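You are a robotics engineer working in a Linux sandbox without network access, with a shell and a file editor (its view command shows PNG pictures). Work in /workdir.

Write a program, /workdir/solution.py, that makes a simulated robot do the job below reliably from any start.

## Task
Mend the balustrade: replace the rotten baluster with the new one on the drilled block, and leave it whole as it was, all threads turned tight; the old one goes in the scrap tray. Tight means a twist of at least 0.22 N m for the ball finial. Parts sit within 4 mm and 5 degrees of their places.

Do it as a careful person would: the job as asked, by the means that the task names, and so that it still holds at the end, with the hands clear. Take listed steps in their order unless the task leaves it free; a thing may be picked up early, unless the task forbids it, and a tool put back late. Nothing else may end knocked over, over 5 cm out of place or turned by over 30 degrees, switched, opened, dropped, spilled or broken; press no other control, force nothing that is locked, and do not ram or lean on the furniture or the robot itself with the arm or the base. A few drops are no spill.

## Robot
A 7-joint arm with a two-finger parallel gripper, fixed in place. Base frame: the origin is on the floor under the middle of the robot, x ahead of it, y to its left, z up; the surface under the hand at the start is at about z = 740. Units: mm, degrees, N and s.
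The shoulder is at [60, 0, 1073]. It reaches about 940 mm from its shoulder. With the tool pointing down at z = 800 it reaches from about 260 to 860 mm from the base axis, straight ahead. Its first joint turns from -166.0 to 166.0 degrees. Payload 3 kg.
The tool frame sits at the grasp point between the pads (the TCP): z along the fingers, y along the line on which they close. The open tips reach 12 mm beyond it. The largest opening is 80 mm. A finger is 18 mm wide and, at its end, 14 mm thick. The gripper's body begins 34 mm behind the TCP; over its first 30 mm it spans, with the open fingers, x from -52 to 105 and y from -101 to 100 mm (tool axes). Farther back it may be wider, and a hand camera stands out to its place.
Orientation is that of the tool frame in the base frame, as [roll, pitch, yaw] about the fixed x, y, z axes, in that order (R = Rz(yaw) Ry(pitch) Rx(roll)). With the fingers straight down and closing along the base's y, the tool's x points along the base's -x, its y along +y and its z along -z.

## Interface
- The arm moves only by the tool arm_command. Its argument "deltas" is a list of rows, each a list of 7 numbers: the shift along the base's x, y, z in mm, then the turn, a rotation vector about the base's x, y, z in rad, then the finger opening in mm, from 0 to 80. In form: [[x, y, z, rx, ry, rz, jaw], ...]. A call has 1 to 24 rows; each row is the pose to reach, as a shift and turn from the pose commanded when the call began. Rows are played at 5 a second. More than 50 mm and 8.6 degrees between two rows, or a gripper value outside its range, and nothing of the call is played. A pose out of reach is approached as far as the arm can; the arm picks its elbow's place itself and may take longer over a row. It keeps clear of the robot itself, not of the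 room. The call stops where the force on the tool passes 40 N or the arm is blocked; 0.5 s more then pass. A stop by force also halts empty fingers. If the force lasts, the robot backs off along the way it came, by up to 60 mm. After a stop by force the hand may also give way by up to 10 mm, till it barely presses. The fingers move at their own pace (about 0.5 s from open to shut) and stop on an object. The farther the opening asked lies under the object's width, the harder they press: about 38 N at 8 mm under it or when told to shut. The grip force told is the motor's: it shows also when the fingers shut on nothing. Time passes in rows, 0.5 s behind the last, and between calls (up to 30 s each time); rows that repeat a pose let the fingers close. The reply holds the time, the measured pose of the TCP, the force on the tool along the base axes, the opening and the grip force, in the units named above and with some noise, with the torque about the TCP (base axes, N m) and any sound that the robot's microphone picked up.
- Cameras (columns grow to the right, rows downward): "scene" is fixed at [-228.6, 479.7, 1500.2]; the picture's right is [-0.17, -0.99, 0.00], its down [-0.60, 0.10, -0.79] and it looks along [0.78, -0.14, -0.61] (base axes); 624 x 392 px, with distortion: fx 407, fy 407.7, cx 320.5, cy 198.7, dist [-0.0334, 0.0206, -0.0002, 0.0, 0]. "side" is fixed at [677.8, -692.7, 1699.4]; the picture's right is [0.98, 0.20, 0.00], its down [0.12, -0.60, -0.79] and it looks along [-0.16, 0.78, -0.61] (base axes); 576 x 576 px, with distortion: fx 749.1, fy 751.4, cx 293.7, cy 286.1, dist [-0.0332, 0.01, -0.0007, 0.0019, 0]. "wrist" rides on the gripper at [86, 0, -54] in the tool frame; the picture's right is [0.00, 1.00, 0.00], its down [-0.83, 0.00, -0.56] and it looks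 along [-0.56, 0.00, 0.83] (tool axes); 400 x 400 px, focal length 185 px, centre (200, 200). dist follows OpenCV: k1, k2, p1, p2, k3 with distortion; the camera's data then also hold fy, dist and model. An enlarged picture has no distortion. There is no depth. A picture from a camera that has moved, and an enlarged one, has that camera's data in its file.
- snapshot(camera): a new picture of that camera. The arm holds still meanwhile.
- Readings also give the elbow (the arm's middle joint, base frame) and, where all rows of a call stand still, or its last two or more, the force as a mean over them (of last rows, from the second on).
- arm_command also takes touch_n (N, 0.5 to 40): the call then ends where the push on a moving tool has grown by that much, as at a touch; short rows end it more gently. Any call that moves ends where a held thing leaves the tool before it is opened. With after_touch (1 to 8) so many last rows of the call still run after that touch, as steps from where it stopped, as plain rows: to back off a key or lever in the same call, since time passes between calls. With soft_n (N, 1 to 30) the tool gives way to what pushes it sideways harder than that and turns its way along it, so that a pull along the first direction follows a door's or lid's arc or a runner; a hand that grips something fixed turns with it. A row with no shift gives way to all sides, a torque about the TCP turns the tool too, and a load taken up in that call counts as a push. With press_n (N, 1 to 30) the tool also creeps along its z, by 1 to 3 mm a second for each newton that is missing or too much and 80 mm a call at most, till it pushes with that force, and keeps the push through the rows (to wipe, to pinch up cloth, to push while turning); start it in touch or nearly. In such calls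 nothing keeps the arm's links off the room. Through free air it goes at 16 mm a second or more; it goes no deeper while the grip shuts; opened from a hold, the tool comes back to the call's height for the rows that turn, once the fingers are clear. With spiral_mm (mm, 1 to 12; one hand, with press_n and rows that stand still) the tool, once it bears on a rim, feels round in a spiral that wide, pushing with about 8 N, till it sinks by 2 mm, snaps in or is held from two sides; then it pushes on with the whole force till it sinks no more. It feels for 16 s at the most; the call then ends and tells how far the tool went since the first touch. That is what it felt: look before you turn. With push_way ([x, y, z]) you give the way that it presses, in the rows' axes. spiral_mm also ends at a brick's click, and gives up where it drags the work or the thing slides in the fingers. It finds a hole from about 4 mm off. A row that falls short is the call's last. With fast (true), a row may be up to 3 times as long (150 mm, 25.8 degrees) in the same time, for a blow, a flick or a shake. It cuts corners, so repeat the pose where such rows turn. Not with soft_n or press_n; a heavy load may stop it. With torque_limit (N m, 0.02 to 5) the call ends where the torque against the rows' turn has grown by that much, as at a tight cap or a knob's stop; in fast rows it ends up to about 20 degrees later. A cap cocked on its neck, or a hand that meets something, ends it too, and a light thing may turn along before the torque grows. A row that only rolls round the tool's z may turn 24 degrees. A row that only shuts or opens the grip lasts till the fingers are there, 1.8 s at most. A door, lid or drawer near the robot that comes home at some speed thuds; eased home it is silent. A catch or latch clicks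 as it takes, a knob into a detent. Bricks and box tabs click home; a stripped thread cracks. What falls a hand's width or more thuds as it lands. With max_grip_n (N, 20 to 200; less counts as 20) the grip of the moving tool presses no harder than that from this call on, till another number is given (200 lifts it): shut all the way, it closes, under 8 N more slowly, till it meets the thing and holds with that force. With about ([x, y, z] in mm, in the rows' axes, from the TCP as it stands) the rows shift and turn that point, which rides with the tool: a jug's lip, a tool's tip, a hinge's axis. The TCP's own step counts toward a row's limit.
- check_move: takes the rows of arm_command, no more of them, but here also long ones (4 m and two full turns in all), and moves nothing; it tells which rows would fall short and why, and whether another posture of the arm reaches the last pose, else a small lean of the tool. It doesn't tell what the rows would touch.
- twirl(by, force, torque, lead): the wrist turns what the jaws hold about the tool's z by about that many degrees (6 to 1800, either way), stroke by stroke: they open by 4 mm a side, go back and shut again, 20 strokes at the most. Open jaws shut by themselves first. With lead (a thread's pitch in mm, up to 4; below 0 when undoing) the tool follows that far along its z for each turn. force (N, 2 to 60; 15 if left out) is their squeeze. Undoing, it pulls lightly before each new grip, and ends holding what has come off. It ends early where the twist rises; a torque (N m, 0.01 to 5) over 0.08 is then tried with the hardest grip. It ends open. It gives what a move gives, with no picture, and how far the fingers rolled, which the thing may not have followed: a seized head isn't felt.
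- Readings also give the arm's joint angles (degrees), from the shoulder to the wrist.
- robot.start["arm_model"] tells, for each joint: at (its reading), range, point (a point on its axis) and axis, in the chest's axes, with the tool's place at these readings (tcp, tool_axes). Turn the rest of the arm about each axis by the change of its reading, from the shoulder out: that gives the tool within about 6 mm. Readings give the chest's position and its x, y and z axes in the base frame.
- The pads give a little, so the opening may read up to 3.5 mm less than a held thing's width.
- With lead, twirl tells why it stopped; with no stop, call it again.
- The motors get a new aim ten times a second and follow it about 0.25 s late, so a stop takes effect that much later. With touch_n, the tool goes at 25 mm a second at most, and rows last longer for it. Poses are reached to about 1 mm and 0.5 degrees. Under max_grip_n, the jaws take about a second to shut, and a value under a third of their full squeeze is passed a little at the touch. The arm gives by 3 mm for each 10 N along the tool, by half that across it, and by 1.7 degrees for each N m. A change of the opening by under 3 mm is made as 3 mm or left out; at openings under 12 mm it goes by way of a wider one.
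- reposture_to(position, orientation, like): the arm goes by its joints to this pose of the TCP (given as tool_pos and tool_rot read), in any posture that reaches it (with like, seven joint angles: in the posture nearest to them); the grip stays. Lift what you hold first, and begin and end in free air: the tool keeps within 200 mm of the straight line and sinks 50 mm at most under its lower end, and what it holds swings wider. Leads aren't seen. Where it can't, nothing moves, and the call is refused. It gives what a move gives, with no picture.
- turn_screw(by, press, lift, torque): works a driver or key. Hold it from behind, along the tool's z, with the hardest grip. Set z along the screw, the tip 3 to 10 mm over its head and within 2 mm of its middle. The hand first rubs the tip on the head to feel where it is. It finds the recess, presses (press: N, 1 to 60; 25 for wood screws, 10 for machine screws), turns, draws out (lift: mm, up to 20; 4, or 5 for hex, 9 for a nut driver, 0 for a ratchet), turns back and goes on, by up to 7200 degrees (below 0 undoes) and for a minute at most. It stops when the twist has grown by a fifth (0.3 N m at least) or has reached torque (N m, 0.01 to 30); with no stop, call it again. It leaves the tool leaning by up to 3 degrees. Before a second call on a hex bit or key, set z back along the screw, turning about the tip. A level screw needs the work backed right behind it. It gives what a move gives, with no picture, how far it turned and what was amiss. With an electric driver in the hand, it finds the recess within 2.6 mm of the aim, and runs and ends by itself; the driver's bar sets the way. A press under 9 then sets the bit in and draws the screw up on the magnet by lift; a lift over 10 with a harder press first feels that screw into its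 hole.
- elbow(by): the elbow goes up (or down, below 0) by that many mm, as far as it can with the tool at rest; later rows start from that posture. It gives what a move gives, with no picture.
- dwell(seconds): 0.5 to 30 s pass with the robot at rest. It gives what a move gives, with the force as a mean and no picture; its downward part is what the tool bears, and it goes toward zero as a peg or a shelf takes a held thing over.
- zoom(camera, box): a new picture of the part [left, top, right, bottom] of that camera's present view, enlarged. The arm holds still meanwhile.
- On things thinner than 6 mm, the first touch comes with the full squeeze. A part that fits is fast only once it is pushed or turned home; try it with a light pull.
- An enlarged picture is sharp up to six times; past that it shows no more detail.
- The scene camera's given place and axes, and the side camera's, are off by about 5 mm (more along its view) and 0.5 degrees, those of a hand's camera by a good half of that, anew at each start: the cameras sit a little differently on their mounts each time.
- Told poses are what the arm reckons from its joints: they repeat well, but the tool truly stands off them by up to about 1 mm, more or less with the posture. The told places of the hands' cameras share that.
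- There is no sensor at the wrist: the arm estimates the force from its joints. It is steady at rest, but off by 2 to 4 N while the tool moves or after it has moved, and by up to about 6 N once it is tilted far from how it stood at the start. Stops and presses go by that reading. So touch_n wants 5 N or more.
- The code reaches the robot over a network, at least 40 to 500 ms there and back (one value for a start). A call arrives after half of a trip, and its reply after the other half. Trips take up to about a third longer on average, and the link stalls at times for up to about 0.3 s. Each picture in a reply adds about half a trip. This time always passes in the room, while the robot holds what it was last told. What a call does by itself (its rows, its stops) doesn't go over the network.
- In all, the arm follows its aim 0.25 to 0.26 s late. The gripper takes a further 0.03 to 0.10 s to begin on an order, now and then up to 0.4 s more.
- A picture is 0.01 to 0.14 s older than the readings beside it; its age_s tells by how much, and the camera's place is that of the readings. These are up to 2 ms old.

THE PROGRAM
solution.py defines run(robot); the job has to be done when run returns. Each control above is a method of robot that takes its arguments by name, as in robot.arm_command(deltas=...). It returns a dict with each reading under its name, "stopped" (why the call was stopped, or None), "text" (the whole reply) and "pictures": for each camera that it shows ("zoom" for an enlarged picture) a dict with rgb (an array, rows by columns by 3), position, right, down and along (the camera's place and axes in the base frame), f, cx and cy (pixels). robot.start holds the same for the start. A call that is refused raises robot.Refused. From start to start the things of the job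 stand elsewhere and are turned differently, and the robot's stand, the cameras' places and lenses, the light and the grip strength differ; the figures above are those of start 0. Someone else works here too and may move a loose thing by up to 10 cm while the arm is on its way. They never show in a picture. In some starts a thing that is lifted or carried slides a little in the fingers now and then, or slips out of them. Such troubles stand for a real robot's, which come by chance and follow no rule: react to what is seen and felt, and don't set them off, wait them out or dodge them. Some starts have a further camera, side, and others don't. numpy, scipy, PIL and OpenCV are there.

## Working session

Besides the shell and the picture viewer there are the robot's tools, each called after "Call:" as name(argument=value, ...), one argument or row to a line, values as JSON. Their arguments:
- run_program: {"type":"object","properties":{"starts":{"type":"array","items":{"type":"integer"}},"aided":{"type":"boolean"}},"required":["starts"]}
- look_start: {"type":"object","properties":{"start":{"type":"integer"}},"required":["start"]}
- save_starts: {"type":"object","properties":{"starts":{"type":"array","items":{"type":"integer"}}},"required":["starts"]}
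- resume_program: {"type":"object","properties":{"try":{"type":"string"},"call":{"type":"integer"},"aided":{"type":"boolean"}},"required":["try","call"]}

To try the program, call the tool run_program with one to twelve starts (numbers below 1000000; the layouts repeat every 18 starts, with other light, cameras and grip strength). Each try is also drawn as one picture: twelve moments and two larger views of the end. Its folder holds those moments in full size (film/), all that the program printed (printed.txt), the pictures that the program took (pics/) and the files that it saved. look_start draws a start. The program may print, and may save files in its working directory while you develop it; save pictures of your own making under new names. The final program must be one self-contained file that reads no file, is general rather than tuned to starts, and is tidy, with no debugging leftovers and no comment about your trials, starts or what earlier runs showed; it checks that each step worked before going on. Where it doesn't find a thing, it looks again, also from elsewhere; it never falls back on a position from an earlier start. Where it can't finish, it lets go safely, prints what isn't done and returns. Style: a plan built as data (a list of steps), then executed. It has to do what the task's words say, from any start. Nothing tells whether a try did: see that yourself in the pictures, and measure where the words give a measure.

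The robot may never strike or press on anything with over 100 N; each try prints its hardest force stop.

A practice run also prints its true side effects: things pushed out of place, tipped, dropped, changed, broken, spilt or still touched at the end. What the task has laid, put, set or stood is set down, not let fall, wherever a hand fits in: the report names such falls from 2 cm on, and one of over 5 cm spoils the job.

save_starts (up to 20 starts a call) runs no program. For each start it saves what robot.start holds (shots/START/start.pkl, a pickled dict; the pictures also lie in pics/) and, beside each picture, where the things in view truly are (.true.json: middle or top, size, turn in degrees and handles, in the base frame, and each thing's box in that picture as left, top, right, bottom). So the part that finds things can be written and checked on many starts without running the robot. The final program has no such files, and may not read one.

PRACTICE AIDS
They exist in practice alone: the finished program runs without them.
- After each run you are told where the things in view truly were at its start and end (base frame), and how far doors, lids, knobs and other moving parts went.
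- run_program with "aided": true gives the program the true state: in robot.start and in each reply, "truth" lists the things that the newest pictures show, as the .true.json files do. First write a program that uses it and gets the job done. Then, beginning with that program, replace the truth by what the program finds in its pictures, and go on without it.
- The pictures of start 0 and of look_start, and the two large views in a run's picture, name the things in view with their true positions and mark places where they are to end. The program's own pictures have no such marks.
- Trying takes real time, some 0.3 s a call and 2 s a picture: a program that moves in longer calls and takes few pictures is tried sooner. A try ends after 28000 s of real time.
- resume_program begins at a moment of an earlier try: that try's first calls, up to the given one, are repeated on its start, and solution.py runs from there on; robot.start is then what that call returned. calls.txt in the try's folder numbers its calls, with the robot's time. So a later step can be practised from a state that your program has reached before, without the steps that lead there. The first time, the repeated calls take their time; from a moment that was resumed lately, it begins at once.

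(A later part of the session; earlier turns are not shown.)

```bash
cd /workdir && cat src/70_skills.py
```

```text
# ---------------------------------------------------------------- handling the parts

LEANS = (0, 10, 17, 22, 27)
LYING_LEANS = (0, 12, 24, -22, -44)     # the hand just clears the bench at the extremes
RAKE = 65.0                             # how far a part is drawn along the bench in one go


class Handling(Workplace):
    """Taking parts up, setting them down and putting them in their seats."""

    def lean_for(self, *points):
        """The least lean of the tool at which the arm reaches these points."""
        return min(LEANS, key=lambda lean: lean + sum(Pose(p, azimuth(p), lean).strain() for p in points))

    def facing(self, yaw):
        """A small merit for a yaw at which the camera sees the balusters side by side."""
        return 6 * abs(heading(yaw) @ self.sill.axes[:, 1])

    def grips(self, part, leans=(0,)):
        """The poses in which the fingers can take a part."""
        point = part.grip_point()
        if not part.kind.round:
            return [Pose.of(point, part.axes @ yawed(flip) @ TOOL_DOWN) for flip in (0, 180)]
        if not part.lies():
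            return [Pose(point, azimuth(point) + twist, lean) for twist in range(-100, 191, 10) for lean in leans]
        if part.kind is FINIAL:     # by its ball, or end to end
            ways = [(1, 0, side, lean) for side in (0, -30, 30, 180, 150, 210) for lean in LYING_LEANS]
            ways += [(1, -5.5, side, lean) for side in (90, -90) for lean in LYING_LEANS]
        else:                       # near either end, the fingers tipped towards its middle, or at the middle
            ways = [(end, BELLY_Z, side, lean) for end in (1, -1) for side in (0, 180) for lean in LYING_LEANS
                    if lean * heading(side)[0] >= 0]
            ways += [(1, 0, side, lean) for side in (0, 180) for lean in LYING_LEANS]
        poses = [Pose(part.world(end * height * UP), wrap(bearing(-end * part.axes[:, 2]) + side, azimuth(point) + 45),
                      lean).backed(6.5) for end, height, side, lean in ways]
        body = part.fill(5)         # none of it may reach the gripper's body
        return [pose for pose in poses if ((body - pose.position) @ pose.axes[:, 2]).min() > -32]

    def reach_for(self, part, grips, bonus=lambda pose: 0.0):
        """Bring the open fingers round a part, in the best of the poses that grips() gives for it."""
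        arm, self.blocked = self.arm, []

        def nearest(grip):
            return min(grips(), key=grip.apart_from)

        for _ in range(6):
            if not part.base and (part.lies() or not part.kind.round):
                self.rake_out(part)
            if part.is_upended():
                raise Trouble(f"the {part.name} is upended")
            points, arm.jaw = self.obstacles([part]), part.opening()
            merit, (grip,) = self.choose([(self.worth(pose, points) + bonus(pose), [pose]) for pose in grips()])
            if merit < -90:
                raise Trouble(f"the {part.name} is out of reach")
            lookout = grip.backed(65) if part.kind.round else grip.shifted(150 * UP + 50 * grip.axes[:, 0])
            self.travel(lookout.within_reach())
            if self.locate(part):
                continue
            grip = nearest(grip)
            self.hop(grip.backed(42))
            if arm.feel(grip, 8) or arm.leant:
                self.blocked.append(grip)
            elif self.confirm([self.eyes.close_up([part])], [part], (2, 2, 0.5, *LEVEL, 1)):
                if part.kind.round or nearest(grip).apart_from(grip) < 3:   # from here, a rail's ends are not in view
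                    return arm.move(nearest(grip))
            arm.move(grip.backed(42), step=12)
        raise Trouble(f"the fingers did not get round the {part.name}")

    def shut_on(self, part):
        self.arm.squeeze(part.kind.width - 9.5)
        if not -3.5 < self.arm.opening - part.kind.width < 3.5 + part.opening() - part.kind.opening:
            raise Trouble(f"the fingers did not get hold of the {part.name}")

    def lift(self, part):
        """Draw the gripped part up and out of its seat."""
        tool = self.arm.tool
        across = tool.axes[:, 1]
        if part.kind is BALUSTER and part.local(tool.position)[2] < 0:
            part.axes = part.axes @ tipped(180)
        if abs(part.axes[:, 2] @ across) < 0.7:
            part.origin = part.origin - (part.grip_point() - tool.position) @ across * across
        self.arm.pick_up(part)
        base, part.base = part.base, None
        if base and not part.kind.round and part.tilt() > 1:
            self.level(part)
        if not self.arm.pull(14 + (part.kind.depth if base else 0)):
            self.give_up(part, "does not come away")
        if base is self.sill:
            self.carry_aside(part)

    def carry_aside(self, part):
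        """Leave the balustrade on the side that has free bench under the held part, well inland and within reach."""
        def merit(pose):
            cell, radius = self.bench.cells(pose.position), np.linalg.norm((pose.position - SHOULDER)[:2])
            return (min(self.bench.inland[cell], 200 if part.kind.round else 110) + min(self.bench.room[cell], 80)
                    - max(0.1 * radius, radius - 540))

        sides = [self.arm.aim.shifted(side * self.sill.axes[:, 1] + 15 * UP) for side in (-90, 90)]
        aside = max(sides, key=merit).within_reach()
        if self.gaps(aside, self.obstacles([])).min() > 25:
            self.hop(aside)

    def level(self, rail):
        """Raise the low end of a held rail that is cocked on the studs."""
        aim, rotation = self.arm.aim, swing(rail.axes[:, 2], UP)
        pivot = max(rail.world([(x, 0, 0) for x in STUD_X]), key=lambda end: end[2])
        self.arm.feel(Pose.of(pivot + rotation @ (aim.position - pivot), rotation @ aim.axes, aim.yaw), 20)

    def give_up(self, part, why):
        """Let go of a part that is stuck; how it sits then has to be found out."""
        self.arm.lost = part
        self.release(part)
        raise Trouble(f"the {part.name} {why}")

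    def ease(self, part, points):
        """How well the fingers can take a part as it lies."""
        if part.is_upended():
            return -math.inf
        return min(15, max(self.worth(pose, points, part.opening()) for pose in self.grips(part)))

    def rakes(self, part, way, points):
        """Poses with the shut fingertips behind or on a lying part, to draw it along way; each with its merit."""
        body = part.fill(5)
        run = (body - part.origin) @ part.long_axis()
        for offset in (0, -0.3, 0.3, -0.6, 0.6):
            section = body[np.abs(run - offset * run.max()) < 15]
            middle = section.mean(0)
            back = middle * [1, 1, 0] + ((section - middle) @ way).min() * way
            height = max(self.sill.origin[2] + 19, section[:, 2].max() - 5)
            for behind, side, lean in itertools.product((18, 9, 0, -9), (0, 180), LYING_LEANS):
                if lean * heading(side)[0] <= 0:
                    point = back - behind * way + height * UP
                    pose = Pose(point, wrap(bearing(way) + side, azimuth(point) + 45), lean)
                    end = pose.shifted(RAKE * way)
                    worth = min(8, self.worth(pose, points, 0), self.worth(end, points, 0))
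                    yield worth + 0.4 * behind - 10 * abs(offset) - 0.1 * abs(lean), [pose, end]

    def rake_out(self, part):
        """Draw a hemmed-in part to where it can be gripped; that also tips an upended one over."""
        arm = self.arm
        for _ in range(4):
            points, options = self.obstacles([part]), []
            ease = self.ease(part, points)
            for side in (-1, 1) if ease < -25 else ():
                way, there = side * unit(np.cross(UP, part.long_axis())), copy.copy(part)
                there.put(part.origin + RAKE * way, part.axes)
                if part.is_upended() or not part.kind.round:
                    flat = part.kind.rests[0][0]
                    there.put(there.origin * [1, 1, 0] + (BENCH_Z + part.kind.height(flat)) * UP,
                              yawed(part.yaw()) @ tipped(flat))
                later, room = self.ease(there, points), there.kind.hull.distance(there.local(points)).min()
                if later > ease + 5 and self.bench.inland[self.bench.cells(there.origin)] > 50:
                    options += [(merit + 0.3 * later + min(room, 0), poses)
                                for merit, poses in self.rakes(part, way, points) if merit > -25]
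            if not options:
                return
            start, end = self.choose(options)[1]
            arm.jaw = 0
            self.travel(start.shifted(45 * UP))
            arm.feel(start, 6)
            arm.feel(end.at_height(max(end.position[2], arm.aim.position[2] - 3)), 16)
            arm.move(arm.aim.shifted(45 * UP))
            arm.jaw = 80
            self.find_anew(part)

    def take(self, part, leans=(0,), bonus=lambda pose: 0.0):
        self.reach_for(part, lambda: self.grips(part, leans), bonus)
        self.shut_on(part)
        self.lift(part)

    def check_hold(self):
        """Look how the held part lies in the fingers now: it may have slid down or swung."""
        part = self.arm.held
        if fit_held(self.eyes.close_up([part]), part, self.things, self.arm.tool) < GOOD_FIT:
            raise Trouble(f"the {part.name} does not lie in the fingers as it should")
        self.arm.take_hold(part)

    def release(self, part):
        self.arm.let_go(part.opening())
        self.arm.move(self.arm.aim.backed(45), step=12)

    def resting_pose(self, part, place, yaw):
        """The pose that has the held part on place: upright, or nearly, if the hand has room for that; else lying."""
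        upright = self.arm.pose_for(place, yaw)
        tilt = np.clip(upright.lean, -56, 30) - upright.lean
        if abs(upright.lean) > 40 if part.kind is BALUSTER else abs(tilt) > 20 or abs(upright.roll) > 12:
            return self.arm.pose_lying(place, yaw)
        return self.arm.pose_for(place + part.kind.height(tilt) * UP, yaw, tilt)

    def free_places(self, part, reserved, twists):
        """Free places on the bench for a part, as merit, place and the tool's yaw; the roomy ones come first."""
        bench, hull, others = self.bench, part.kind.hull, self.besides([part])
        room = np.minimum(bench.room, bench.distance_to(others + reserved))
        tall = [thing for thing in others if thing.fill(999)[:, 2].max() > BENCH_Z + 100]
        elbow_room = np.minimum(bench.distance_to(tall), bench.distance_from(bench.height >= 100) + 60)
        places = bench.grid[::2, ::2][room[::2, ::2] > 30]
        places = places[np.abs(np.linalg.norm((places - SHOULDER)[:, :2], axis=1) - 560) < 190]
        sides = np.array([azimuth(place) for place in places])
        inland = part.kind.round * np.minimum(bench.inland[bench.cells(places)], 260)      # round parts may roll
        length = {FINIAL: 0.0, BALUSTER: TIP_Z}.get(part.kind, hull.high[0] - hull.high[1] / 2)
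        spine, options = np.linspace(-length, length, 23)[:, None, None], []
        for twist in twists:
            ways = np.array([heading(side + twist) for side in sides]).reshape(-1, 3)
            margins = room[bench.cells(places + spine * ways)].min(0) - hull.high[1]
            merits = (np.minimum(margins, 50) + 0.25 * np.minimum(elbow_room[bench.cells(places)], 210)
                      + 0.25 * inland - 0.02 * np.linalg.norm(places - self.sill.origin, axis=1))
            options += [(merits[k], places[k], sides[k] + twist) for k in np.flatnonzero(margins > 12)]
        if not options:
            raise Trouble(f"there is no room on the bench for the {part.name}")
        spread = self.random.uniform(0, 70 if part.lies() else 12, len(options))    # few places suit a lying part
        return [options[k] for k in np.argsort([-option[0] for option in options] - spread)[:300]]

    def spot_for_rail(self, rail, reserved):
        """A stand-in for a rail at the place on the bench that would suit it best."""
        points, best = self.obstacles([rail]), (-math.inf, None)
        for merit, place, yaw in self.free_places(rail, reserved, range(-90, 181, 10)):
            spot = rail.at(place + rail.kind.height() * UP, yawed(yaw))
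            pose = Pose(spot.origin + rail.kind.grip * UP, yaw)
            if merit + 40 - pose.strain() > best[0]:
                best = max(best, (merit + self.worth(pose, points, rail.kind.opening), spot), key=lambda b: b[0])
        return best[1]

    def parking(self, part, shunned):
        """Where to put the held part, and the tool's yaw there. That leaves room for the rails still to come off."""
        arm, points, reserved, options = self.arm, self.obstacles([]), list(shunned), []
        for rail in self.things:
            if rail.base is self.sill and not rail.kind.round and self.parts["new baluster"].base is not self.sill:
                reserved.append(self.spot_for_rail(rail, reserved))
        outward = 5 < arm.upright_lean() < 28
        twists = range(-40, 41, 20) if outward else range(-90, 181, 30 if part.kind.round else 10)
        for merit, place, yaw in self.free_places(part, reserved, twists):
            pose = self.resting_pose(part, place, yaw)
            if options and merit + 40 - pose.strain() < max(option[0] for option in options) - 5:
                continue
            worth, poses, there = self.worth(pose, points, part.opening()), [pose], copy.copy(part)
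            there.put(*arm.carried(pose))
            if there.tilt() > 45:       # there has to be room for a grip that rights it
                room, grip = max(((self.worth(grip, points, there.opening()), grip) for grip in self.grips(there)
                                  if there.is_righted_by(grip)), key=lambda pair: pair[0], default=(-100, pose))
                worth, poses = min(worth, room - 12), poses + pose.line_to(grip, 100, 60)
            options.append((merit + min(worth, 3 * worth), poses, place, yaw))
        return self.choose(options)[2:]

    def set_down(self, part):
        """Put the held part on a free place on the bench."""
        arm, shunned = self.arm, []
        for leeway in (3.5, 3.5, 18):
            place, yaw = self.parking(part, shunned)
            self.travel(self.resting_pose(part, place, yaw).shifted(55 * UP))
            self.check_hold()
            pose = self.resting_pose(part, place, yaw)
            arm.move(pose.shifted(50 * UP))
            arm.feel(pose.shifted(-2 * UP), 6)
            fingertips = arm_bodies(arm.tool, arm.opening)[0].fill(999)[:, 2].min()
            if arm.tool.position[2] < pose.position[2] + leeway or fingertips < BENCH_Z + 2:
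                part.put(*arm.carried(arm.tool.at_height(pose.position[2])))
                if not part.lies():
                    part.axes = swing(part.axes[:, 2], UP) @ part.axes
                return self.release(part)
            shunned.append(part.at(*part.pose()))
< truncated lines 262-348 >
...)
        ends = part.world([(0, 0, 0)] if part.kind.round else [(x, 0, 0) for x in STUD_X])
        return ends[:, 2].max() < rim - 2.7

    def seat(self, part):
        """Lower the held baluster or rail into its place on the sill, and let go of it."""
        arm, depth = self.arm, part.kind.depth

        def lookout():
            pose = arm.pose_for(self.sill.world(part.home) + (depth + 25) * UP, self.seat_yaw(part))
            if part.kind.round:
                return pose
            crosswise = pose.yaw + (90 if pose.yaw < azimuth(pose.position) + 45 else -90)
            return Pose(pose.position + 70 * UP + 40 * heading(crosswise), crosswise)

        for offset in (0, 0, 1.5, -1.5):
            self.sight_guides(part, lookout)
            home = self.sill.world(part.home + [offset, 0, 0])
            self.hover(home + (depth + 7) * UP, arm.aim.yaw if part.kind.round else self.seat_yaw(part))
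            start = arm.aim
            if self.enter(part, home[2] + depth):
                arm.feel(start.shifted(-(depth + 8.5) * UP), 8)
                if part.origin[2] < home[2] + 3.5:
                    part.set_on(self.sill, part.home)
                    return self.release(part)
            if not arm.pull(start.position[2] - arm.aim.position[2]):
                self.give_up(part, "is stuck")
        raise Trouble(f"the {part.name} did not go into its place")

    def laying_path(self, part, way, slope):
        """Poses that set the held baluster's foot down at one end of the tray and lower its head to the other."""
        along = way * self.tray.axes[:, 1]
        yaw = wrap(bearing(along * np.sign(slope)), azimuth(self.tray.origin) + 45)
        if slope == 90:
            return [self.arm.pose_lying(self.tray.world((0, 0, TRAY_FLOOR + z)), yaw) for z in (12, 6, 2, -1)]
        foot = self.tray.world((0, 0, TRAY_FLOOR + 2)) + 76 * along
        tip = (part.world(-TIP_Z * UP) - self.arm.tool.position) @ self.arm.tool.axes
        length, lean = math.hypot(tip[0], tip[2]), slope - math.degrees(math.atan2(-tip[0], tip[2]))
        rises = np.linspace(math.radians(90 - abs(slope)), math.asin(29 / length), 12)
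        return [Pose(foot + length * (math.sin(rise) * UP - math.cos(rise) * along), yaw, lean)
                for rise, lean in zip(rises, np.linspace(lean, math.copysign(24, slope), 12))]

    def lay_in_tray(self, part):
        """Lay the held baluster down in the tray; in a light grip it swivels as its foot touches."""
        arm = self.arm
        self.look_from_above(self.tray.origin, 440)
        self.locate(self.tray)
        self.check_hold()
        for _ in range(4):
            points, options = self.obstacles([self.tray]), []
            crosswise = abs(arm.upright_lean()) > 45
            for way, slope in itertools.product((1, -1), (90,) if crosswise else (-40, 40, -30, 30)):
                path = self.laying_path(part, way, slope)
                options.append((min(self.worth(pose, points) for pose in path[::-3]), path, way, slope))
            _, path, way, slope = self.choose(options)
            self.travel(path[0].shifted(45 * UP))
            if not self.locate(self.tray):
                break
        self.check_hold()
        path = self.laying_path(part, way, slope)
        arm.feel(path[0].shifted(6 * UP), 10)
        arm.set_jaw(arm.jaw, max_grip_n=20)
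        arm.play(path, touch_n=14)
        if arm.tool.position[2] > path[-1].position[2] + 12:
            raise Trouble(f"the {part.name} did not go down into the tray")
        part.put(self.tray.world((0, 0, TRAY_FLOOR + 13)), swing(UP, -way * self.tray.axes[:, 1]))
        self.release(part)


# ---------------------------------------------------------------- the threads

FREE_AFTER = 360 * THREAD_DEPTH / THREAD_PITCH      # degrees of turn from tight to free
NEARLY_HOME = 45.0                                  # degrees before tight, from where the turning is slow
SLOW_TURN = 32                                      # degrees of slow turning for each grip
TIGHT = 0.22                                        # N m
NUDGE = 15.0                                        # how far a stud may stray while the work goes on


class Threading(Handling):
    """Turning the finials off and on, stroke by stroke, about the upright through the ball."""

    def stroke_range(self, finial):
        """The tool's lean, and the least and greatest yaw of a stroke, at the finial's stud."""
        ball = self.sill.world(finial.home)
        points, side, choices = self.obstacles(self.group(self.sill)), azimuth(ball), []
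        for lean in LEANS:
            yaws = side + (np.arange(-80, 81, 5) if lean else np.arange(-100, 191, 5))
            poses = [Pose(ball + 10 * UP, yaw, lean) for yaw in yaws]
            runs, _ = ndimage.label([max(pose.stretch(), pose.backed(42).stretch()) <= MAX_STRETCH
                                     and self.gaps(pose, points)[:4].min() > 0 for pose in poses])
            if runs.any():
                run = yaws[runs == 1 + np.argmax(np.bincount(runs)[1:])]
                choices.append((min(np.ptp(run), 120 if lean else 300) - lean, lean, run[0], run[-1]))
        if not choices or max(choices)[3] - max(choices)[2] < 30:
            raise Trouble(f"the {finial.name} is out of reach")
        return max(choices)[1:]

    def thread_height(self, finial):
        """Where the ball of a finial on its stud is, going by how far it is undone."""
        return self.sill.world(finial.home)[2] + THREAD_PITCH * np.clip(finial.slack, 0, FREE_AFTER) / 360

    def grip_ball(self, finial, yaw, lean):
        def grips():
            if finial.base is not self.sill:
                raise Trouble(f"the {finial.name} has come off its stud")
            return [Pose(finial.origin * [1, 1, 0] + self.thread_height(finial) * UP, yaw, lean)]

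        self.reach_for(finial, grips)

    def stroke(self, finial, yaw, step=22.0, press=0.0, **options):
        """Turn the tool to this yaw about the finial's axis; shut fingers take the finial along its thread.

        With press, the tool aims that many mm too low, and so holds the balustrade down.
        """
        arm = self.arm
        start, slack, shut = arm.aim, finial.slack, arm.jaw < finial.kind.width
        finial.slack = slack + shut * (yaw - start.yaw)
        goal = Pose(finial.origin * [1, 1, 0] + (self.thread_height(finial) - press) * UP, yaw, start.lean)
        stopped = arm.play(start.line_to(goal, 5.0, min(step, 8.4 if abs(goal.lean) > 0.5 else 22)), **options)
        finial.slack = slack + shut * (arm.aim.yaw - start.yaw)
        finial.origin = finial.origin * [1, 1, 0] + self.thread_height(finial) * UP
        return stopped

    def comes_away(self):
        """Pull lightly on the gripped finial: does it follow?"""
        arm = self.arm
        height = arm.tool.position[2]
        start = arm.aim.at_height(max(height, arm.aim.position[2]))
        arm.move(start.shifted(3 * UP))
        follows = arm.tool.position[2] > height + 1 and arm.force[2] > -5.5
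        arm.move(start)
        return follows

    def inch(self, finial, way, offset=0.0):
        """One grip of small steps, undoing (way 1) or tightening (-1); bearing down keeps the balustrade in place.

        Returns the twist that the fingers held at the end, and whether the balustrade has turned along all the same.
        """
        arm = self.arm
        lean, low, high = self.stroke_range(finial)
        self.grip_ball(finial, (low + high - SLOW_TURN * way) / 2 + offset, lean)
        idle, stood, twists, turned = arm.twist, self.sill.yaw(), [], 0
        self.shut_on(finial)
        while turned < SLOW_TURN and sum(twists[-3:]) < 1.5:
            angle = min(14 if way > 0 and twists and max(twists) < TIGHT else 4, SLOW_TURN - turned)
            self.stroke(finial, arm.aim.yaw + angle * way, step=angle / 1.9, press=2.5)
            twists.append(way * (idle - arm.twist))
            turned += angle
        self.stroke(finial, arm.aim.yaw)
        loaded = arm.twist
        arm.set_jaw(finial.kind.opening)    # the reading's own error stays the same while the arm is at rest
        twist = way * (arm.twist - loaded)
        self.release(finial)
        self.locate(finial)
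        return twist, way * wrap(self.sill.yaw() - stood) > 3

    def astray(self):
        """How far either stud is, at the most, from where it stood at first."""
        studs = [(x, 0, 0) for x in STUD_X]
        return np.linalg.norm((self.sill.world(studs) - self.first_stand.world(studs))[:, :2], axis=1).max()

    def set_straight(self, leeway):
        """Turning the finials nudges the whole balustrade: ease it up by the handrail and back to where it stood."""
        arm, sill, rail, first = self.arm, self.sill, self.parts["handrail"], self.first_stand
        for _ in range(3):
            self.look_from_above(sill.origin + 130 * UP, 350)
            self.locate(sill)
            if self.astray() < leeway:
                return
            self.reach_for(rail, lambda: self.grips(rail))
            self.shut_on(rail)
            start, shift, angle = arm.aim, (first.origin - sill.origin) * [1, 1, 0], wrap(first.yaw() - sill.yaw())
            goal = Pose(start.position + shift, start.yaw + angle, start.lean, start.roll)
            for pose in (start.shifted(6 * UP), goal.shifted(6 * UP), goal.shifted(-1.5 * UP)):
                arm.move(pose, step=1.5, angle_step=0.5)
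            move_together(self.group(sill), sill.origin, shift, yawed(angle))
            self.release(rail)

    def loosen(self, finial):
        """Undo a finial slowly, grip by grip, till it turns freely. A quick turn could take the balustrade along."""
        slack = finial.slack
        for number in range(40):
            if self.astray() > NUDGE:
                self.set_straight(NUDGE)
            twist, dragged = self.inch(finial, 1, 7 * (number % 4) - 10)
            if twist < TIGHT and not dragged and finial.slack > slack + SLOW_TURN - 3:
                return
            finial.slack = slack
        raise Trouble(f"the {finial.name} does not come loose")

    def spin_up(self, finial):
        """Turn a finial up its thread in quick strokes. Returns whether it came free before the twist rose."""
        lean, low, high = self.stroke_range(finial)
        self.grip_ball(finial, low, lean)
        while finial.slack < 2.5 * FREE_AFTER:
            self.shut_on(finial)
            if self.stroke(finial, high, torque_limit=0.4):
                break
            if finial.slack > FREE_AFTER + 200 and self.comes_away():
                return True
            self.arm.set_jaw(finial.kind.opening)
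            self.stroke(finial, low)
        self.release(finial)
        return False

    def try_pull(self, finial):
        """Grip a finial at the top of its stud, and keep hold of it if it is free. Returns whether it is."""
        lean, low, high = self.stroke_range(finial)
        self.grip_ball(finial, (low + high) / 2, lean)
        self.shut_on(finial)
        free = self.comes_away()
        if not free:
            self.release(finial)
        return free

    def unscrew(self, finial):
        """Turn a finial off its stud and lift it. One that has dropped onto the stud won't turn, but it comes away."""
        for _ in range(10):
            free = finial.slack >= FREE_AFTER and self.try_pull(finial)
            if not free:
                self.loosen(finial)
                free = self.spin_up(finial)
            if free:
                finial.slack = FREE_AFTER
                return self.lift(finial)
        raise Trouble(f"the {finial.name} does not come off")

    def stand_up(self, finial):
        """Bring a lying finial onto its foot. If it lies awkwardly for that, it is laid out in a free place first."""
        for _ in range(4):
            if not finial.lies():
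                return
            self.take(finial, bonus=lambda grip: 38.0 * finial.is_righted_by(grip))
            self.set_down(finial)
            self.find_anew(finial)
        raise Trouble(f"the {finial.name} does not stand")

    def fetch(self, finial, lean):
        """Take a finial up at the lean that its stud needs. One that is hemmed in goes to a freer place first."""
        for leans in (LEANS, LEANS, [lean]):
            self.stand_up(finial)
            self.take(finial, leans, lambda pose: 30.0 * (pose.lean == lean))
            if abs(self.arm.upright_lean() - lean) < 3 or len(leans) == 1:
                return
            self.set_down(finial)

    def start_thread(self, finial, low, high):
        """Set the held finial on its stud and give it a first stroke. If it misses, try a little nearer or farther."""
        arm = self.arm
        for offset in (0, 1.3, -1.3, 0):
            self.sight_guides(finial, lambda: arm.pose_for(self.sill.world(finial.home) + 35 * UP, high))
            top = self.sill.world(finial.home) + THREAD_DEPTH * UP + offset * heading(high)
            self.hover(top + 8 * UP, high)
            arm.feel(arm.aim.shifted(-9.5 * UP), 8)
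            if finial.origin[2] < top[2] + 3:
                ball = top - 1.5 * UP
                count = math.ceil((high - low) / 8)
                arm.play([arm.pose_for(ball - THREAD_PITCH * (high - yaw) / 360 * UP, yaw)
                          for yaw in np.linspace(high, low, count + 1)])
                if not self.comes_away():
                    arm.let_go(finial.kind.opening)
                    finial.slack = FREE_AFTER - (high - low)
                    finial.set_on(self.sill, finial.home + THREAD_PITCH * finial.slack / 360 * UP)
                    return
            arm.move(arm.aim.shifted(20 * UP))
        raise Trouble(f"the {finial.name} does not take the thread")

    def spin_down(self, finial):
        """Turn a finial down its thread in quick strokes, till it is nearly home or the twist rises."""
        lean, low, high = self.stroke_range(finial)
        self.grip_ball(finial, high, lean)
        while True:
            self.shut_on(finial)
            stopped = self.stroke(finial, max(low, high - finial.slack + NEARLY_HOME - 5), torque_limit=0.3)
            if stopped or finial.slack < NEARLY_HOME:
                return self.release(finial)
            self.arm.set_jaw(finial.kind.opening)
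            self.stroke(finial, high)

    def tighten(self, finial):
        """Turn a finial that sits on its thread home. Turning the whole balustrade takes more than a tight one asks."""
        for _ in range(30):
            if finial.slack > NEARLY_HOME:
                self.spin_down(finial)
            twist, dragged = self.inch(finial, -1)
            if twist > TIGHT + 0.1 or dragged:
                print(f"The {finial.name} is tight; it held {twist:.2f} N m.")
                finial.slack = 0.0
                return finial.set_on(self.sill, finial.home)
        raise Trouble(f"the {finial.name} does not get tight")
```

```bash
cd /workdir && cat src/90_plan.py; cat dev/mk.sh; cat dev/ed.py
```

```text
# ---------------------------------------------------------------- the job

class Job(Threading):
    """The steps of the plan. Each can be taken up again from whatever state a trouble has left."""

    def take_off_finial(self, name):
        finial = self.parts[name]
        if finial.base is self.sill:
            self.unscrew(finial)
        elif finial.origin[2] > BENCH_Z + POST_TOP:     # it has fallen onto the handrail
            self.take(finial, LEANS)
        if finial is self.arm.held:
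            self.set_down(finial)

    def take_off_rail(self, name):
        rail = self.parts[name]
        if rail.origin[2] > BENCH_Z + SILL_TOP:
            self.take(rail)
            self.set_down(rail)

    def views_of_balusters(self):
        """More and more pictures of the row of balusters, each from another side."""
        views, facing = [], wrap(self.sill.yaw() + 90 - azimuth(self.sill.origin), 0, 180)
        for twist in (facing, facing / 2 + 20, facing / 2 - 20):
            behind = self.sill.origin + 60 * heading(azimuth(self.sill.origin) + twist)
            self.look_from_above(behind + 60 * UP, 320, twist)
            self.locate(self.sill)
            views.append(self.eyes.close_up(self.balusters))
            yield views

    def find_rotten(self):
        """The rotten baluster is the one that has lost the colour of wood."""
        for views in self.views_of_balusters():
            shares = [tint_share(views, baluster, self.things, "wood") for baluster in self.balusters]
            if sorted(shares)[1] > min(shares) + 0.3:
                number, new = int(np.argmin(shares)), self.parts["new baluster"]
                rotten = self.parts["rotten baluster"] = self.balusters[number]
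                rotten.name, rotten.tint = "rotten baluster", "grey"
                self.balusters[number], new.home = new, rotten.home
                return
        raise Trouble("no baluster looks rotten")

    def lies_in_tray(self, part):
        ends = self.tray.local(part.world([TIP_Z * UP, -TIP_Z * UP]))
        return TRAY.hull.distance(ends).max() < 0

    def scrap(self, name):
        part = self.parts[name]
        fallen_in = part.fallen and self.ease(part, self.obstacles([part])) > 0
        if part is not self.arm.held and (fallen_in or not self.lies_in_tray(part)):
            self.take(part, [self.lean_for(part.grip_point() + 30 * UP)],
                      lambda pose: self.facing(pose.yaw) - 0.3 * abs(pose.lean))
        if part is self.arm.held:
            self.lay_in_tray(part)
        self.look_from_above(self.tray.origin, 300)
        if not self.confirm([self.eyes.close_up([self.tray])], [part], (20, 20, 2, 0, 0, 15)):
            self.find_anew(part)
        if not self.lies_in_tray(part):
            raise Trouble(f"the {name} does not lie in the tray")
        part.base = self.tray

    def sits(self, part):
        """Whether a baluster or rail is in its place on the sill."""
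        ends = np.array([(-100, 0, 0), (100, 0, 0)]) * (not part.kind.round)
        off = np.abs(self.sill.local(part.world(ends)) - ends - part.home).max()
        return part.base is self.sill and off < 3 and not part.fallen

    def stand_in_socket(self, part):
        """Put a baluster in its socket. One that lies awkwardly is laid out in a free place first."""
        arm, home = self.arm, self.sill.world(part.home)
        for _ in range(6):
            if self.sits(part):
                return
            if part is not arm.held:
                self.take(part, [self.lean_for(part.grip_point(), home + 90 * UP)],
                          lambda grip: 38.0 * part.is_righted_by(grip))
            if not part.is_righted_by(arm.tool):
                self.set_down(part)
            elif not -15 < arm.upright_lean() < 35:
                self.swivel(part, self.lean_for(home + 90 * UP))
            else:
                return self.seat(part)
        raise Trouble(f"the {part.name} cannot be brought upright")

    def put_baluster_in(self, name):
        self.stand_in_socket(self.parts[name])

    def check_balusters(self):
        """Look that each baluster stands in its socket, and put back any that has been knocked askew."""
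        for _ in range(4):
            for baluster in sorted(self.balusters, key=lambda part: part is not self.arm.held):
                self.stand_in_socket(baluster)
            askew = self.balusters
            for views in self.views_of_balusters():
                askew = [part for part in askew if not self.confirm(views[-1:], [part], (1, 1, 0.7, 1, 1, 0))]
                if not askew:
                    return
            for baluster in askew:
                self.find_anew(baluster)
            if all(map(self.sits, askew)):
                return
        raise Trouble("the balusters do not stand in their sockets")

    def put_rail_back(self, name):
        rail = self.parts[name]

        def suits_sill(pose):
            return -Pose.of(self.sill.world(rail.home), yawed(self.sill.yaw() - rail.yaw()) @ pose.axes).strain()

        if self.sits(rail):
            return
        if rail.kind is DRILLED_RAIL:
            self.take_off_rail(name)    # in case it has fallen onto the balusters
            self.check_balusters()
        self.take(rail, bonus=suits_sill)
        self.seat(rail)

    def screw_on(self, name):
        finial = self.parts[name]
        lean, low, high = self.stroke_range(finial)
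        if finial.base is not self.sill:
            self.fetch(finial, lean)
        elif finial.slack >= FREE_AFTER:    # it has fallen onto its stud
            self.unscrew(finial)
        if finial is self.arm.held:
            self.start_thread(finial, low, high)
        self.tighten(finial)

    def inspect(self):
        """Look whether each part sits in its place."""
        views = []
        for twist in (-50, 50):
            self.look_from_above(self.sill.origin + 130 * UP, 350, twist)
            self.locate(self.sill)
            views.append(self.eyes.snapshot("wrist"))
        for name in ("new baluster", "handrail", "first finial", "second finial"):
            if fit(views, [self.parts[name]], self.things, (1, 1, 0.7, *LEVEL, 0.3)) < GOOD_FIT - 0.1:
                raise Trouble(f"the {name} is not seen in its place")

    def recover(self):
        """After a trouble: draw the hand back, and find what has slipped. Only a baluster stays in the hand."""
        arm = self.arm
        if arm.held and arm.held.kind is not BALUSTER:
            self.set_down(arm.held)
        if arm.held:
            arm.set_jaw(arm.jaw, max_grip_n=200)
        elif arm.tool.position[2] < BENCH_Z + TRAVEL_HEIGHT:
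            arm.set_jaw(max(arm.jaw, min(80, arm.opening + 18)))
            arm.move(arm.aim.backed(45).within_reach(), step=12)
        if arm.lost:
            self.find_anew(arm.lost)
            arm.lost = None

    def let_go(self):
        if self.arm.held:
            self.set_down(self.arm.held)

    def stand_clear(self):
        self.look_from_above(around_robot(azimuth(self.arm.aim.position), 550), 450)


PLAN = [
    ("find the balustrade", Job.find_balustrade),
    ("look the bench over", Job.survey),
    ("unscrew the first finial", Job.take_off_finial, "first finial"),
    ("unscrew the second finial", Job.take_off_finial, "second finial"),
    ("lift the handrail off", Job.take_off_rail, "handrail"),
    ("lift the drilled rail off", Job.take_off_rail, "drilled rail"),
    ("find the rotten baluster", Job.find_rotten),
    ("lay the rotten baluster in the tray", Job.scrap, "rotten baluster"),
    ("put the new baluster in", Job.put_baluster_in, "new baluster"),
    ("put the drilled rail back", Job.put_rail_back, "drilled rail"),
    ("put the handrail back", Job.put_rail_back, "handrail"),
    ("screw the second finial tight", Job.screw_on, "second finial"),
    ("keep the balustrade in its place", Job.set_straight, NUDGE),
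    ("screw the first finial tight", Job.screw_on, "first finial"),
    ("set the balustrade straight", Job.set_straight, 2.5),
    ("check the balustrade", Job.inspect),
    ("stand clear", Job.stand_clear),
]
RETRIES = 3


def attempt(title, *actions):
    """Carry the actions out in turn. Returns whether all went well."""
    try:
        for action in actions:
            action()
    except Exception as trouble:    # whatever it was, the hand still has to let go safely
        print(f"{title}: {trouble}")
        return False
    return True


def run(robot):
    job = Job(robot)
    for number, (title, step, *arguments) in enumerate(PLAN):
        action = functools.partial(step, job, *arguments)
        if not (attempt(title, action) or any(attempt(title, job.recover, action) for _ in range(RETRIES))):
            attempt("let go", job.let_go)
            attempt("stand clear", job.stand_clear)
            print("Not done: " + "; ".join(entry[0] for entry in PLAN[number:]))
            return
    print("The balustrade is mended.")
# mk.sh [final] | mk.sh RUNDIR FIRSTSTEP ENDSTEP
cd /workdir
if [ "$1" = final ]; then cat src/[1-9]*.py > solution.py; else cat src/[1-9]*.py dev/debug.py > solution.py; fi
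if [ -n "$2" ]; then d=$(ls -d /workdir/runs/$1*); echo "_RESUME = ('$d', $2, $3)" >> solution.py; basename $d; grep -m1 "== $2 " $d/log.txt; fi
python3 -c "import solution"; rm -rf __pycache__
if [ -n "$DROPS" ]; then echo "_DROPS[:] = [$DROPS]" >> solution.py; fi
def edit(path, *pairs):
    path='/workdir/src/'+path if '/' not in path else path
    s=open(path).read()
    for a,b in pairs:
        assert s.count(a)==1,(path,a[:80],s.count(a))
        s=s.replace(a,b)
    open(path,'w').write(s)
def between(path,start,end,new):
    path='/workdir/src/'+path
    s=open(path).read(); assert s.count(start)==1,(start,s.count(start)); i=s.index(start); j=s.index(end,i+1) if end else len(s)
    open(path,'w').write(s[:i]+new+s[j:])
```

```bash
cd /workdir && sed -n 258,352p src/70_skills.py; cat src/50_arm.py
```

```text
                if not part.lies():
                    part.axes = swing(part.axes[:, 2], UP) @ part.axes
                return self.release(part)
            shunned.append(part.at(*part.pose()))
            arm.move(arm.aim.shifted(50 * UP))
        raise Trouble(f"the {part.name} could not be set down")

    def swivel_path(self, part, place, yaw, lean):
        """Poses that swing the hand up over the held baluster, as far as lean, while its foot stays on place."""
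        tool, start = self.arm.tool, np.clip(self.arm.upright_lean(), -80, 80)
        pivot, poses = (part.world(BELLY_Z * UP) - tool.position) @ tool.axes, []
        for tilt, angle in np.linspace((start - self.arm.upright_lean(), start), (0, lean), 19):
            pose = Pose(place - (TIP_Z + BELLY_Z) * Pose(place, yaw, tilt).axes[:, 2], yaw, angle)
            poses.append(pose.shifted(-pose.axes @ pivot))
        return poses

    def swivel(self, part, lean):
        """Stand a baluster that is held crosswise on the bench, and swivel the hand round it in a light grip."""
        arm, points, options = self.arm, self.obstacles([]), []
        for merit, place, yaw in self.free_places(part, [], range(-90, 181, 30)):
            path = self.swivel_path(part, place, yaw, lean)
            merit -= abs(path[0].lean * heading(yaw - azimuth(place))[1])   # leaning sideways swings the elbow out
            if not options or merit + 3 * (40 - path[0].strain()) > max(option[0] for option in options):
                options.append((merit + 3 * min(self.worth(pose, points) for pose in path[::6]), path, place, yaw))
        _, path, place, yaw = self.choose(options)
        self.travel(path[0].shifted(30 * UP))
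        self.check_hold()
        path = self.swivel_path(part, place, yaw, lean)
        arm.feel(path[0].shifted(-5 * UP), 6)
        arm.set_jaw(arm.jaw, max_grip_n=20)
        idle, sink = arm.force[2], path[0].position[2] - arm.tool.position[2]
        for poses in [path[:1]] + [path[k:k + 2] for k in range(1, len(path), 2)]:
            sink += np.clip((idle + 10 - arm.force[2]) / 4, -1, 2.5)    # only a steady press keeps the foot in place
            if arm.play([pose.shifted(-sink * UP) for pose in poses], touch_n=25):
                break
        part.put(place + TIP_Z * UP, swing(part.axes[:, 2], UP) @ part.axes)
        arm.take_hold(part)
        arm.set_jaw(arm.jaw, max_grip_n=200)
        arm.move(arm.aim.shifted(30 * UP))
        self.check_hold()

    def sight_guides(self, part, lookout):
        """From lookout(), find exactly where the studs or the socket for the held part are."""
        for _ in range(4):
            self.travel(lookout().within_reach())
            if self.locate(self.sill):
                continue
            guides = Body("guides", part.guides(), *self.sill.pose(), tint="grey")
            spread = (1.5, 1.5, 0.2, 0, 0, 0 if part.kind.round else 0.5)
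            if fit([self.eyes.close_up([guides])], [guides], self.things, spread) > GOOD_FIT - 0.15:
                move_together(self.group(self.sill), self.sill.origin, guides.origin - self.sill.origin,
                              guides.axes @ self.sill.axes.T)
            return
        raise Trouble("the balustrade does not stay in its place")

    def hover(self, origin, yaw):
        """Bring the held part exactly to origin."""
        self.hop(self.arm.pose_for(origin, yaw))
        self.check_hold()
        pose = self.arm.pose_for(origin, yaw)
        self.arm.move(pose, angle_step=4)
        error = (pose.position - self.arm.tool.position) * [1, 1, 0]
        if np.linalg.norm(error) > 0.4:
            self.arm.move(pose.shifted(error))

    def seat_yaw(self, part):
        """The tool's yaw for putting the held baluster or rail in its place."""
        arm, home = self.arm, self.sill.world(part.home)
        if part.kind.round:
            points = self.obstacles([])
            poses = [arm.pose_for(home, yaw) for yaw in self.socket_yaws(home)]
            return self.choose([(self.facing(pose.yaw) + self.worth(pose, points, part.kind.opening),
                                 [pose.shifted(40 * UP), pose]) for pose in poses])[1][0].yaw
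        yaw = arm.tool.yaw + self.sill.yaw() - part.yaw()
        yaws = [wrap(yaw + flip, azimuth(home) + 45) for flip in (0, 180)]
        return yaws[0] if arm.pose_for(home, yaws[0]).strain() <= arm.pose_for(home, yaws[1]).strain() + 20 else yaws[1]

    def socket_yaws(self, home):
        return wrap(self.sill.yaw() + np.arange(0, 360, 10), azimuth(home) + 45)

    def enter(self, part, rim):
        """Lower the held part 6 mm past the height where it meets its guides. Returns whether it took them all."""
        arm = self.arm
        goal = arm.aim.shifted((rim - 6 - part.origin[2]) * UP)
        poses = arm.aim.line_to(goal.shifted(7 * UP), 3.0)
        for k in range(1, 19):
            sway = 0.0 if part.kind.round else 1.3 * min(1, (18 - k) / 3)
            poses.append(Pose(goal.position + sway * heading(60 * k) + 7 * (1 - k / 18) * UP,
                              goal.yaw + 0.3 * sway * math.sin(k / 2), goal.lean, goal.roll))
        arm.play(poses, touch_n=12)
        self.check_hold()
        ends = part.world([(0, 0, 0)] if part.kind.round else [(x, 0, 0) for x in STUD_X])
        return ends[:, 2].max() < rim - 2.7

    def seat(self, part):


# ---------------------------------------------------------------- the arm

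MAX_STRETCH = 706.0                     # from the shoulder to the wrist
CAMERA_MOUNT = vec(86.2, 0, -53.6)      # in the tool frame


class Trouble(Exception):
    """A step did not work out."""


class Pose:
    """A place of the tool. At zero angles the fingers point down; lean tips them along the yaw."""

    def __init__(self, position, yaw, lean=0.0, roll=0.0):
        self.position, self.yaw, self.lean, self.roll = vec(*position), yaw, lean, roll
        self.angles = vec(yaw, lean, roll)
        self.axes = Rotation.from_euler("ZYX", [yaw, -lean, roll], degrees=True).as_matrix() @ TOOL_DOWN

    @staticmethod
    def of(position, axes, near_yaw=None):
        """The pose with these axes; of its yaws, the one within the wrist's range or nearest near_yaw."""
        yaw, pitch, roll = Rotation.from_matrix(axes @ TOOL_DOWN).as_euler("ZYX", degrees=True)
        return Pose(position, wrap(yaw, azimuth(position) + 45 if near_yaw is None else near_yaw), -pitch, roll)

    def shifted(self, shift):
        return Pose(self.position + shift, *self.angles)

    def at_height(self, z):
        return self.shifted((z - self.position[2]) * UP)

    def backed(self, distance):
        return self.shifted(-distance * self.axes[:, 2])

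    def apart_from(self, other):
        """How much two poses differ; a degree counts as a millimetre."""
        return np.linalg.norm(np.r_[self.position - other.position, self.angles - other.angles])

    def line_to(self, goal, step, angle_step=8.0):
        shift, change = goal.position - self.position, goal.angles - self.angles
        count = max(1, math.ceil(np.linalg.norm(shift) / step), math.ceil(np.linalg.norm(change) / angle_step))
        return [Pose(self.position + t * shift, *(self.angles + t * change)) for t in np.arange(1, count + 1) / count]

    def wrist(self):
        """The middle of the wrist, and the way from the tool's axis to it."""
        along = self.axes[:, 2]
        behind = self.position - 207 * along
        inward = unit(np.cross(along, np.cross(SHOULDER - behind, along)))
        return behind + 88 * inward, inward

    def stretch(self):
        return np.linalg.norm(self.wrist()[0] - SHOULDER)

    def forearm(self):
        """The forearm's direction, with the elbow up."""
        span = self.wrist()[0] - SHOULDER
        length = np.linalg.norm(span)
        dip = math.acos(np.clip((392.8 ** 2 + length ** 2 - 326.6 ** 2) / (2 * 392.8 * length), -1, 1)) + 0.21
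        return turn(dip * unit(np.cross(UP, span))) @ span / length

    def bend(self):
        """How far the wrist has to bend in the plane of the arm; near 0 it may turn out to either side."""
        forearm, across = self.forearm(), unit(np.cross(UP, self.wrist()[0] - SHOULDER))
        return math.degrees(math.asin(np.cross(forearm, self.axes[:, 2]) @ across)) if forearm[2] < -0.3 else 90.0

    def strain(self):
        """0 where the arm takes this pose with ease; it grows near the limits of its joints."""
        stretch, bend, twist = self.stretch(), self.bend(), abs(self.yaw - azimuth(self.position) - 45)
        return (4 * max(0, stretch - MAX_STRETCH + 4) + max(0, 320 - stretch) + max(0, 10 - bend)
                + 4 * max(0, -15 - bend) + 4 * max(0, twist - 142))

    def within_reach(self):
        """This pose, drawn in or pushed out as far as the arm needs."""
        pose, outward = self, heading(azimuth(self.position))
        for _ in range(100):
            stretch = pose.stretch()
            if 300 <= stretch <= MAX_STRETCH:
                break
            pose = pose.shifted(outward * (5 if stretch < 300 else -5))
        return pose


def finger_boxes(opening, sizes):
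    return [Box((-x, min(side * (opening / 2 + y) for y in ys), z0), (x, max(side * (opening / 2 + y) for y in ys), z1))
            for side in (-1, 1) for x, ys, (z0, z1) in sizes]


def hand_in_view(position, axes, opening):
    """What of the gripper hides things from its own camera."""
    fingers = finger_boxes(opening, [(11, (-1.5, 16), (-14, 14)), (13, (3, 24), (-24, -5)), (14, (8, 34), (-40, -16))])
    return Body("hand", [Box((-40, -110, -110), (17, 110, -33))] + fingers, position, axes)


def arm_bodies(pose, opening):
    """Fingers, gripper with camera, wrist and forearm as blocks, to keep them clear of things."""
    (wrist, inward), forearm, along = pose.wrist(), pose.forearm(), pose.axes[:, 2]
    across, wide = unit(np.cross(UP, forearm)), np.interp(pose.bend(), (5, 20), (170, 125))
    fingers = finger_boxes(opening, [(9, (0, 14), (-18, 12)), (11, (0, 24), (-34, -18))])
    gripper = [Box((-52, -101, -110), (35, 101, -34)), Box((30, -30, -100), (108, 30, -34)),
               Box((-70, -70, -260), (70, 70, -110))]
    return [Body("fingers", fingers, pose.position, pose.axes), Body("gripper", gripper, pose.position, pose.axes),
            Body("wrist", [Box((-130, -wide, -60), (55, wide, 55))], wrist,
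                 np.c_[inward, np.cross(along, inward), along]),
            Body("forearm", [Box((-250, -wide, -55), (0, wide, 55))], wrist,
                 np.c_[forearm, across, np.cross(forearm, across)])]


class Arm:
    """Moves the tool. aim is the commanded pose, tool the measured one.

    A held part goes with the tool; lost is a part that has slipped out and is still to be found.
    """

    def __init__(self, robot):
        self.robot, self.held, self.hold, self.lost, self.pick_lean = robot, None, None, None, 0.0
        self.read(robot.start, azimuth(vec(*robot.start["tool_pos"])) - robot.start["joint angles"][6])
        self.aim, self.jaw = self.tool, min(self.opening, 80.0)

    def read(self, reply, near_yaw):
        axes = Rotation.from_euler("xyz", reply["tool_rot"], degrees=True).as_matrix()
        self.tool = Pose.of(vec(*reply["tool_pos"]), axes, near_yaw)
        self.force, self.twist, self.leant = vec(*reply["ft_force"]), reply["torque"][2], "leant on" in reply["text"]
        self.opening, self.joints = reply["gripper_width"], vec(*reply["joint angles"])
        if self.held:
            self.held.put(*self.carried(self.tool))

    def note(self, reply, goal):
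        """Take in the reply to a move. Returns why the arm stopped short of goal, or None."""
        self.read(reply, azimuth(vec(*reply["tool_pos"])) + 45)
        stopped = reply["stopped"]
        off = np.linalg.norm(self.tool.position - goal.position)
        if not stopped and (off > 4 + np.linalg.norm(self.force) / 3 or abs(self.tool.yaw - goal.yaw) > 4):
            stopped = "the pose was not reached"
        self.aim = self.tool if stopped else goal
        if self.held and (self.opening < self.held.kind.width - 8.8 or "left the tool" in (stopped or "")):
            self.lost, self.held = self.held, None
            self.lost.fallen = True
            raise Trouble(f"the {self.lost.name} slipped out")
        return stopped

    def rows(self, poses):
        return [[*map(float, pose.position - self.aim.position),
                 *map(float, Rotation.from_matrix(pose.axes @ self.aim.axes.T).as_rotvec()), float(self.jaw)]
                for pose in poses]

    def play(self, poses, **options):
        """Go through the poses. Returns why the arm stopped short, or None."""
        for first in range(0, len(poses), 24):
            batch = poses[first:first + 24]
            stopped = self.note(self.robot.arm_command(deltas=self.rows(batch), **options), batch[-1])
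            if stopped:
                return stopped
        return None

    def reaches(self, poses):
        """Whether the joints can go through these poses from where they are."""
        some = poses[::-math.ceil(len(poses) / 24)][::-1]
        return "fall short" not in self.robot.check_move(deltas=self.rows(some))["text"]

    def drift(self):
        """How far the first joint has turned away from the hand; that swings the elbow aside."""
        return wrap(self.joints[0] - azimuth(self.tool.wrist()[0]))

    def straighten(self):
        """Bring the elbow back up, bit by bit. The hand needs free air around it."""
        for _ in range(4):
            drift = self.drift()
            if abs(drift) < 15:
                return
            like = self.joints - min(1, 45 / abs(drift)) * vec(drift, 0, self.joints[2], 0, 0, 0, 0)
            angles = Rotation.from_matrix(self.aim.axes).as_euler("xyz", degrees=True)
            try:
                reply = self.robot.reposture_to(position=self.aim.position.tolist(), orientation=angles.tolist(),
                                                like=like.tolist())
            except self.robot.Refused:
                return
            self.note(reply, self.aim)

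    def follow(self, poses):
        stopped = self.play([pose for a, b in zip([self.aim] + poses, poses) for pose in a.line_to(b, 45.0, 8.4)])
        if stopped:
            raise Trouble(f"the arm was stopped ({stopped})")

    def mend_aim(self):
        """At the edge of its reach the arm cuts moves a little short. In free air that shows as a gap to the aim."""
        gap = self.tool.position - self.aim.position
        self.aim = self.aim.shifted(gap - np.clip(gap, -1.2, 1.2))

    def move(self, goal, step=20.0, angle_step=8.0):
        self.follow(self.aim.line_to(goal, step, angle_step))

    def feel(self, goal, force=7.0):
        """Move slowly to goal, the last bit slowest. Returns whether something is in the way."""
        for _ in range(4):
            poses, start = [self.aim] + self.aim.line_to(goal, 8.0, 4.0), self.tool.position
            if not self.play(poses[1:-1] + poses[-2].line_to(goal, 2.0), touch_n=force):
                return False
            if min(np.linalg.norm(self.tool.position - place) for place in (start, goal.position)) < 4:
                break
        return True

    def pull(self, distance):
        """Lift lightly. Returns whether the hand came up with no more than the weight of a part in it."""
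        start, weight = self.aim, self.force[2]
        if not self.feel(start.shifted(distance * UP), 9) and self.force[2] > weight - 11:
            return True
        self.feel(start, 12)
        return False

    def set_jaw(self, opening, **options):
        if abs(opening - self.jaw) > 1 or options:
            self.jaw = opening
            self.play([self.aim], **options)

    def squeeze(self, opening):
        """Shut the fingers in small steps, so that neither strikes what is between them."""
        steps = np.linspace(self.jaw, opening, max(1, int(abs(self.jaw - opening) / 3.3)) + 1)[1:]
        rows, self.jaw = [[0.0] * 6 + [float(step)] for step in steps], opening
        self.note(self.robot.arm_command(deltas=rows, max_grip_n=200), self.aim)

    def take_hold(self, part):
        """From now on the part goes with the tool, as it lies to it now."""
        self.held = part
        self.hold = (part.origin - self.tool.position) @ self.tool.axes, self.tool.axes.T @ part.axes

    def pick_up(self, part):
        self.take_hold(part)
        self.pick_lean, part.fallen = self.tool.lean, False

    def let_go(self, opening):
        self.held = None
        self.set_jaw(opening)

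    def carried(self, pose):
        """Where the held part is with the tool at pose."""
        return pose.position + pose.axes @ self.hold[0], pose.axes @ self.hold[1]

    def upright_lean(self):
        """The lean at which the tool has the held part upright."""
        head = self.hold[1][:, 2]
        return math.degrees(math.atan2(-head[0], -head[2]))

    def pose_for(self, origin, yaw, tilt=0.0):
        """The pose at about this yaw that has the held part at origin: upright, or its foot tipped along the yaw."""
        axes = Pose(origin, yaw, tilt + self.upright_lean()).axes
        axes = swing(axes @ self.hold[1][:, 2], -Pose(origin, yaw, tilt).axes[:, 2]) @ axes
        return Pose.of(origin - axes @ self.hold[0], axes, yaw)

    def pose_lying(self, place, yaw):
        """The pose at about this yaw that has the held part lying on place, much as it was picked up."""
        kind, axes = self.held.kind, Pose(place, yaw, self.pick_lean).axes
        head, tilt = axes @ self.hold[1][:, 2], kind.rests[0][0]
        axes = swing(head, -Pose(place, bearing(-head), tilt).axes[:, 2]) @ axes
        return Pose.of(place + kind.height(tilt) * UP - axes @ self.hold[0], axes, yaw)


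class Eyes:
    """Takes the pictures."""

    def __init__(self, robot, arm):
        self.robot, self.arm, self.offsets = robot, arm, []
        self.cameras = {name: Camera() for name in robot.start["pictures"]}
        self.first = [self.view(name, picture) for name, picture in robot.start["pictures"].items()]
        for view in self.first:
            view.camera.learn_bench([view])

    def view(self, name, picture):
        """The wrist camera's told place stands a little off the tool's readings; it is brought in line with them."""
        tool, hand = self.arm.tool, []
        if name == "wrist":
            self.offsets.append(picture["position"] - tool.position - tool.axes @ CAMERA_MOUNT)
            picture = {**picture, "position": picture["position"] - np.median(self.offsets, axis=0)}
            hand = [hand_in_view(tool.position, tool.axes, self.arm.opening)]
        return View(picture, self.cameras[name], hand)

    def snapshot(self, name):
        return self.view(name, self.robot.snapshot(camera=name)["pictures"][name])

    def close_up(self, bodies):
        """The wrist camera's picture of the bodies, enlarged as far as they fit."""
        tool = self.arm.tool
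        points = np.vstack([body.fill(30) for body in bodies]) - tool.position
        local = (points @ tool.axes - CAMERA_MOUNT) @ np.array([[0, 1, 0], [-0.83, 0, -0.56], [-0.56, 0, 0.83]]).T
        depth = np.maximum(local[:, 2:], 20)
        pixels, margin = 200 + 185 * local[:, :2] / depth, 185 * 20 / depth
        low, high = np.clip((pixels - margin).min(0), 0, 400), np.clip((pixels + margin).max(0), 0, 400)
        size = int(max(100, *(high - low)))
        if size > 320:
            return self.snapshot("wrist")
        left, top = (int(v) for v in np.clip((low + high - size) / 2, 0, 400 - size))
        reply = self.robot.zoom(camera="wrist", box=[left, top, left + size, top + size])
        return self.view("wrist", reply["pictures"]["zoom"])
```

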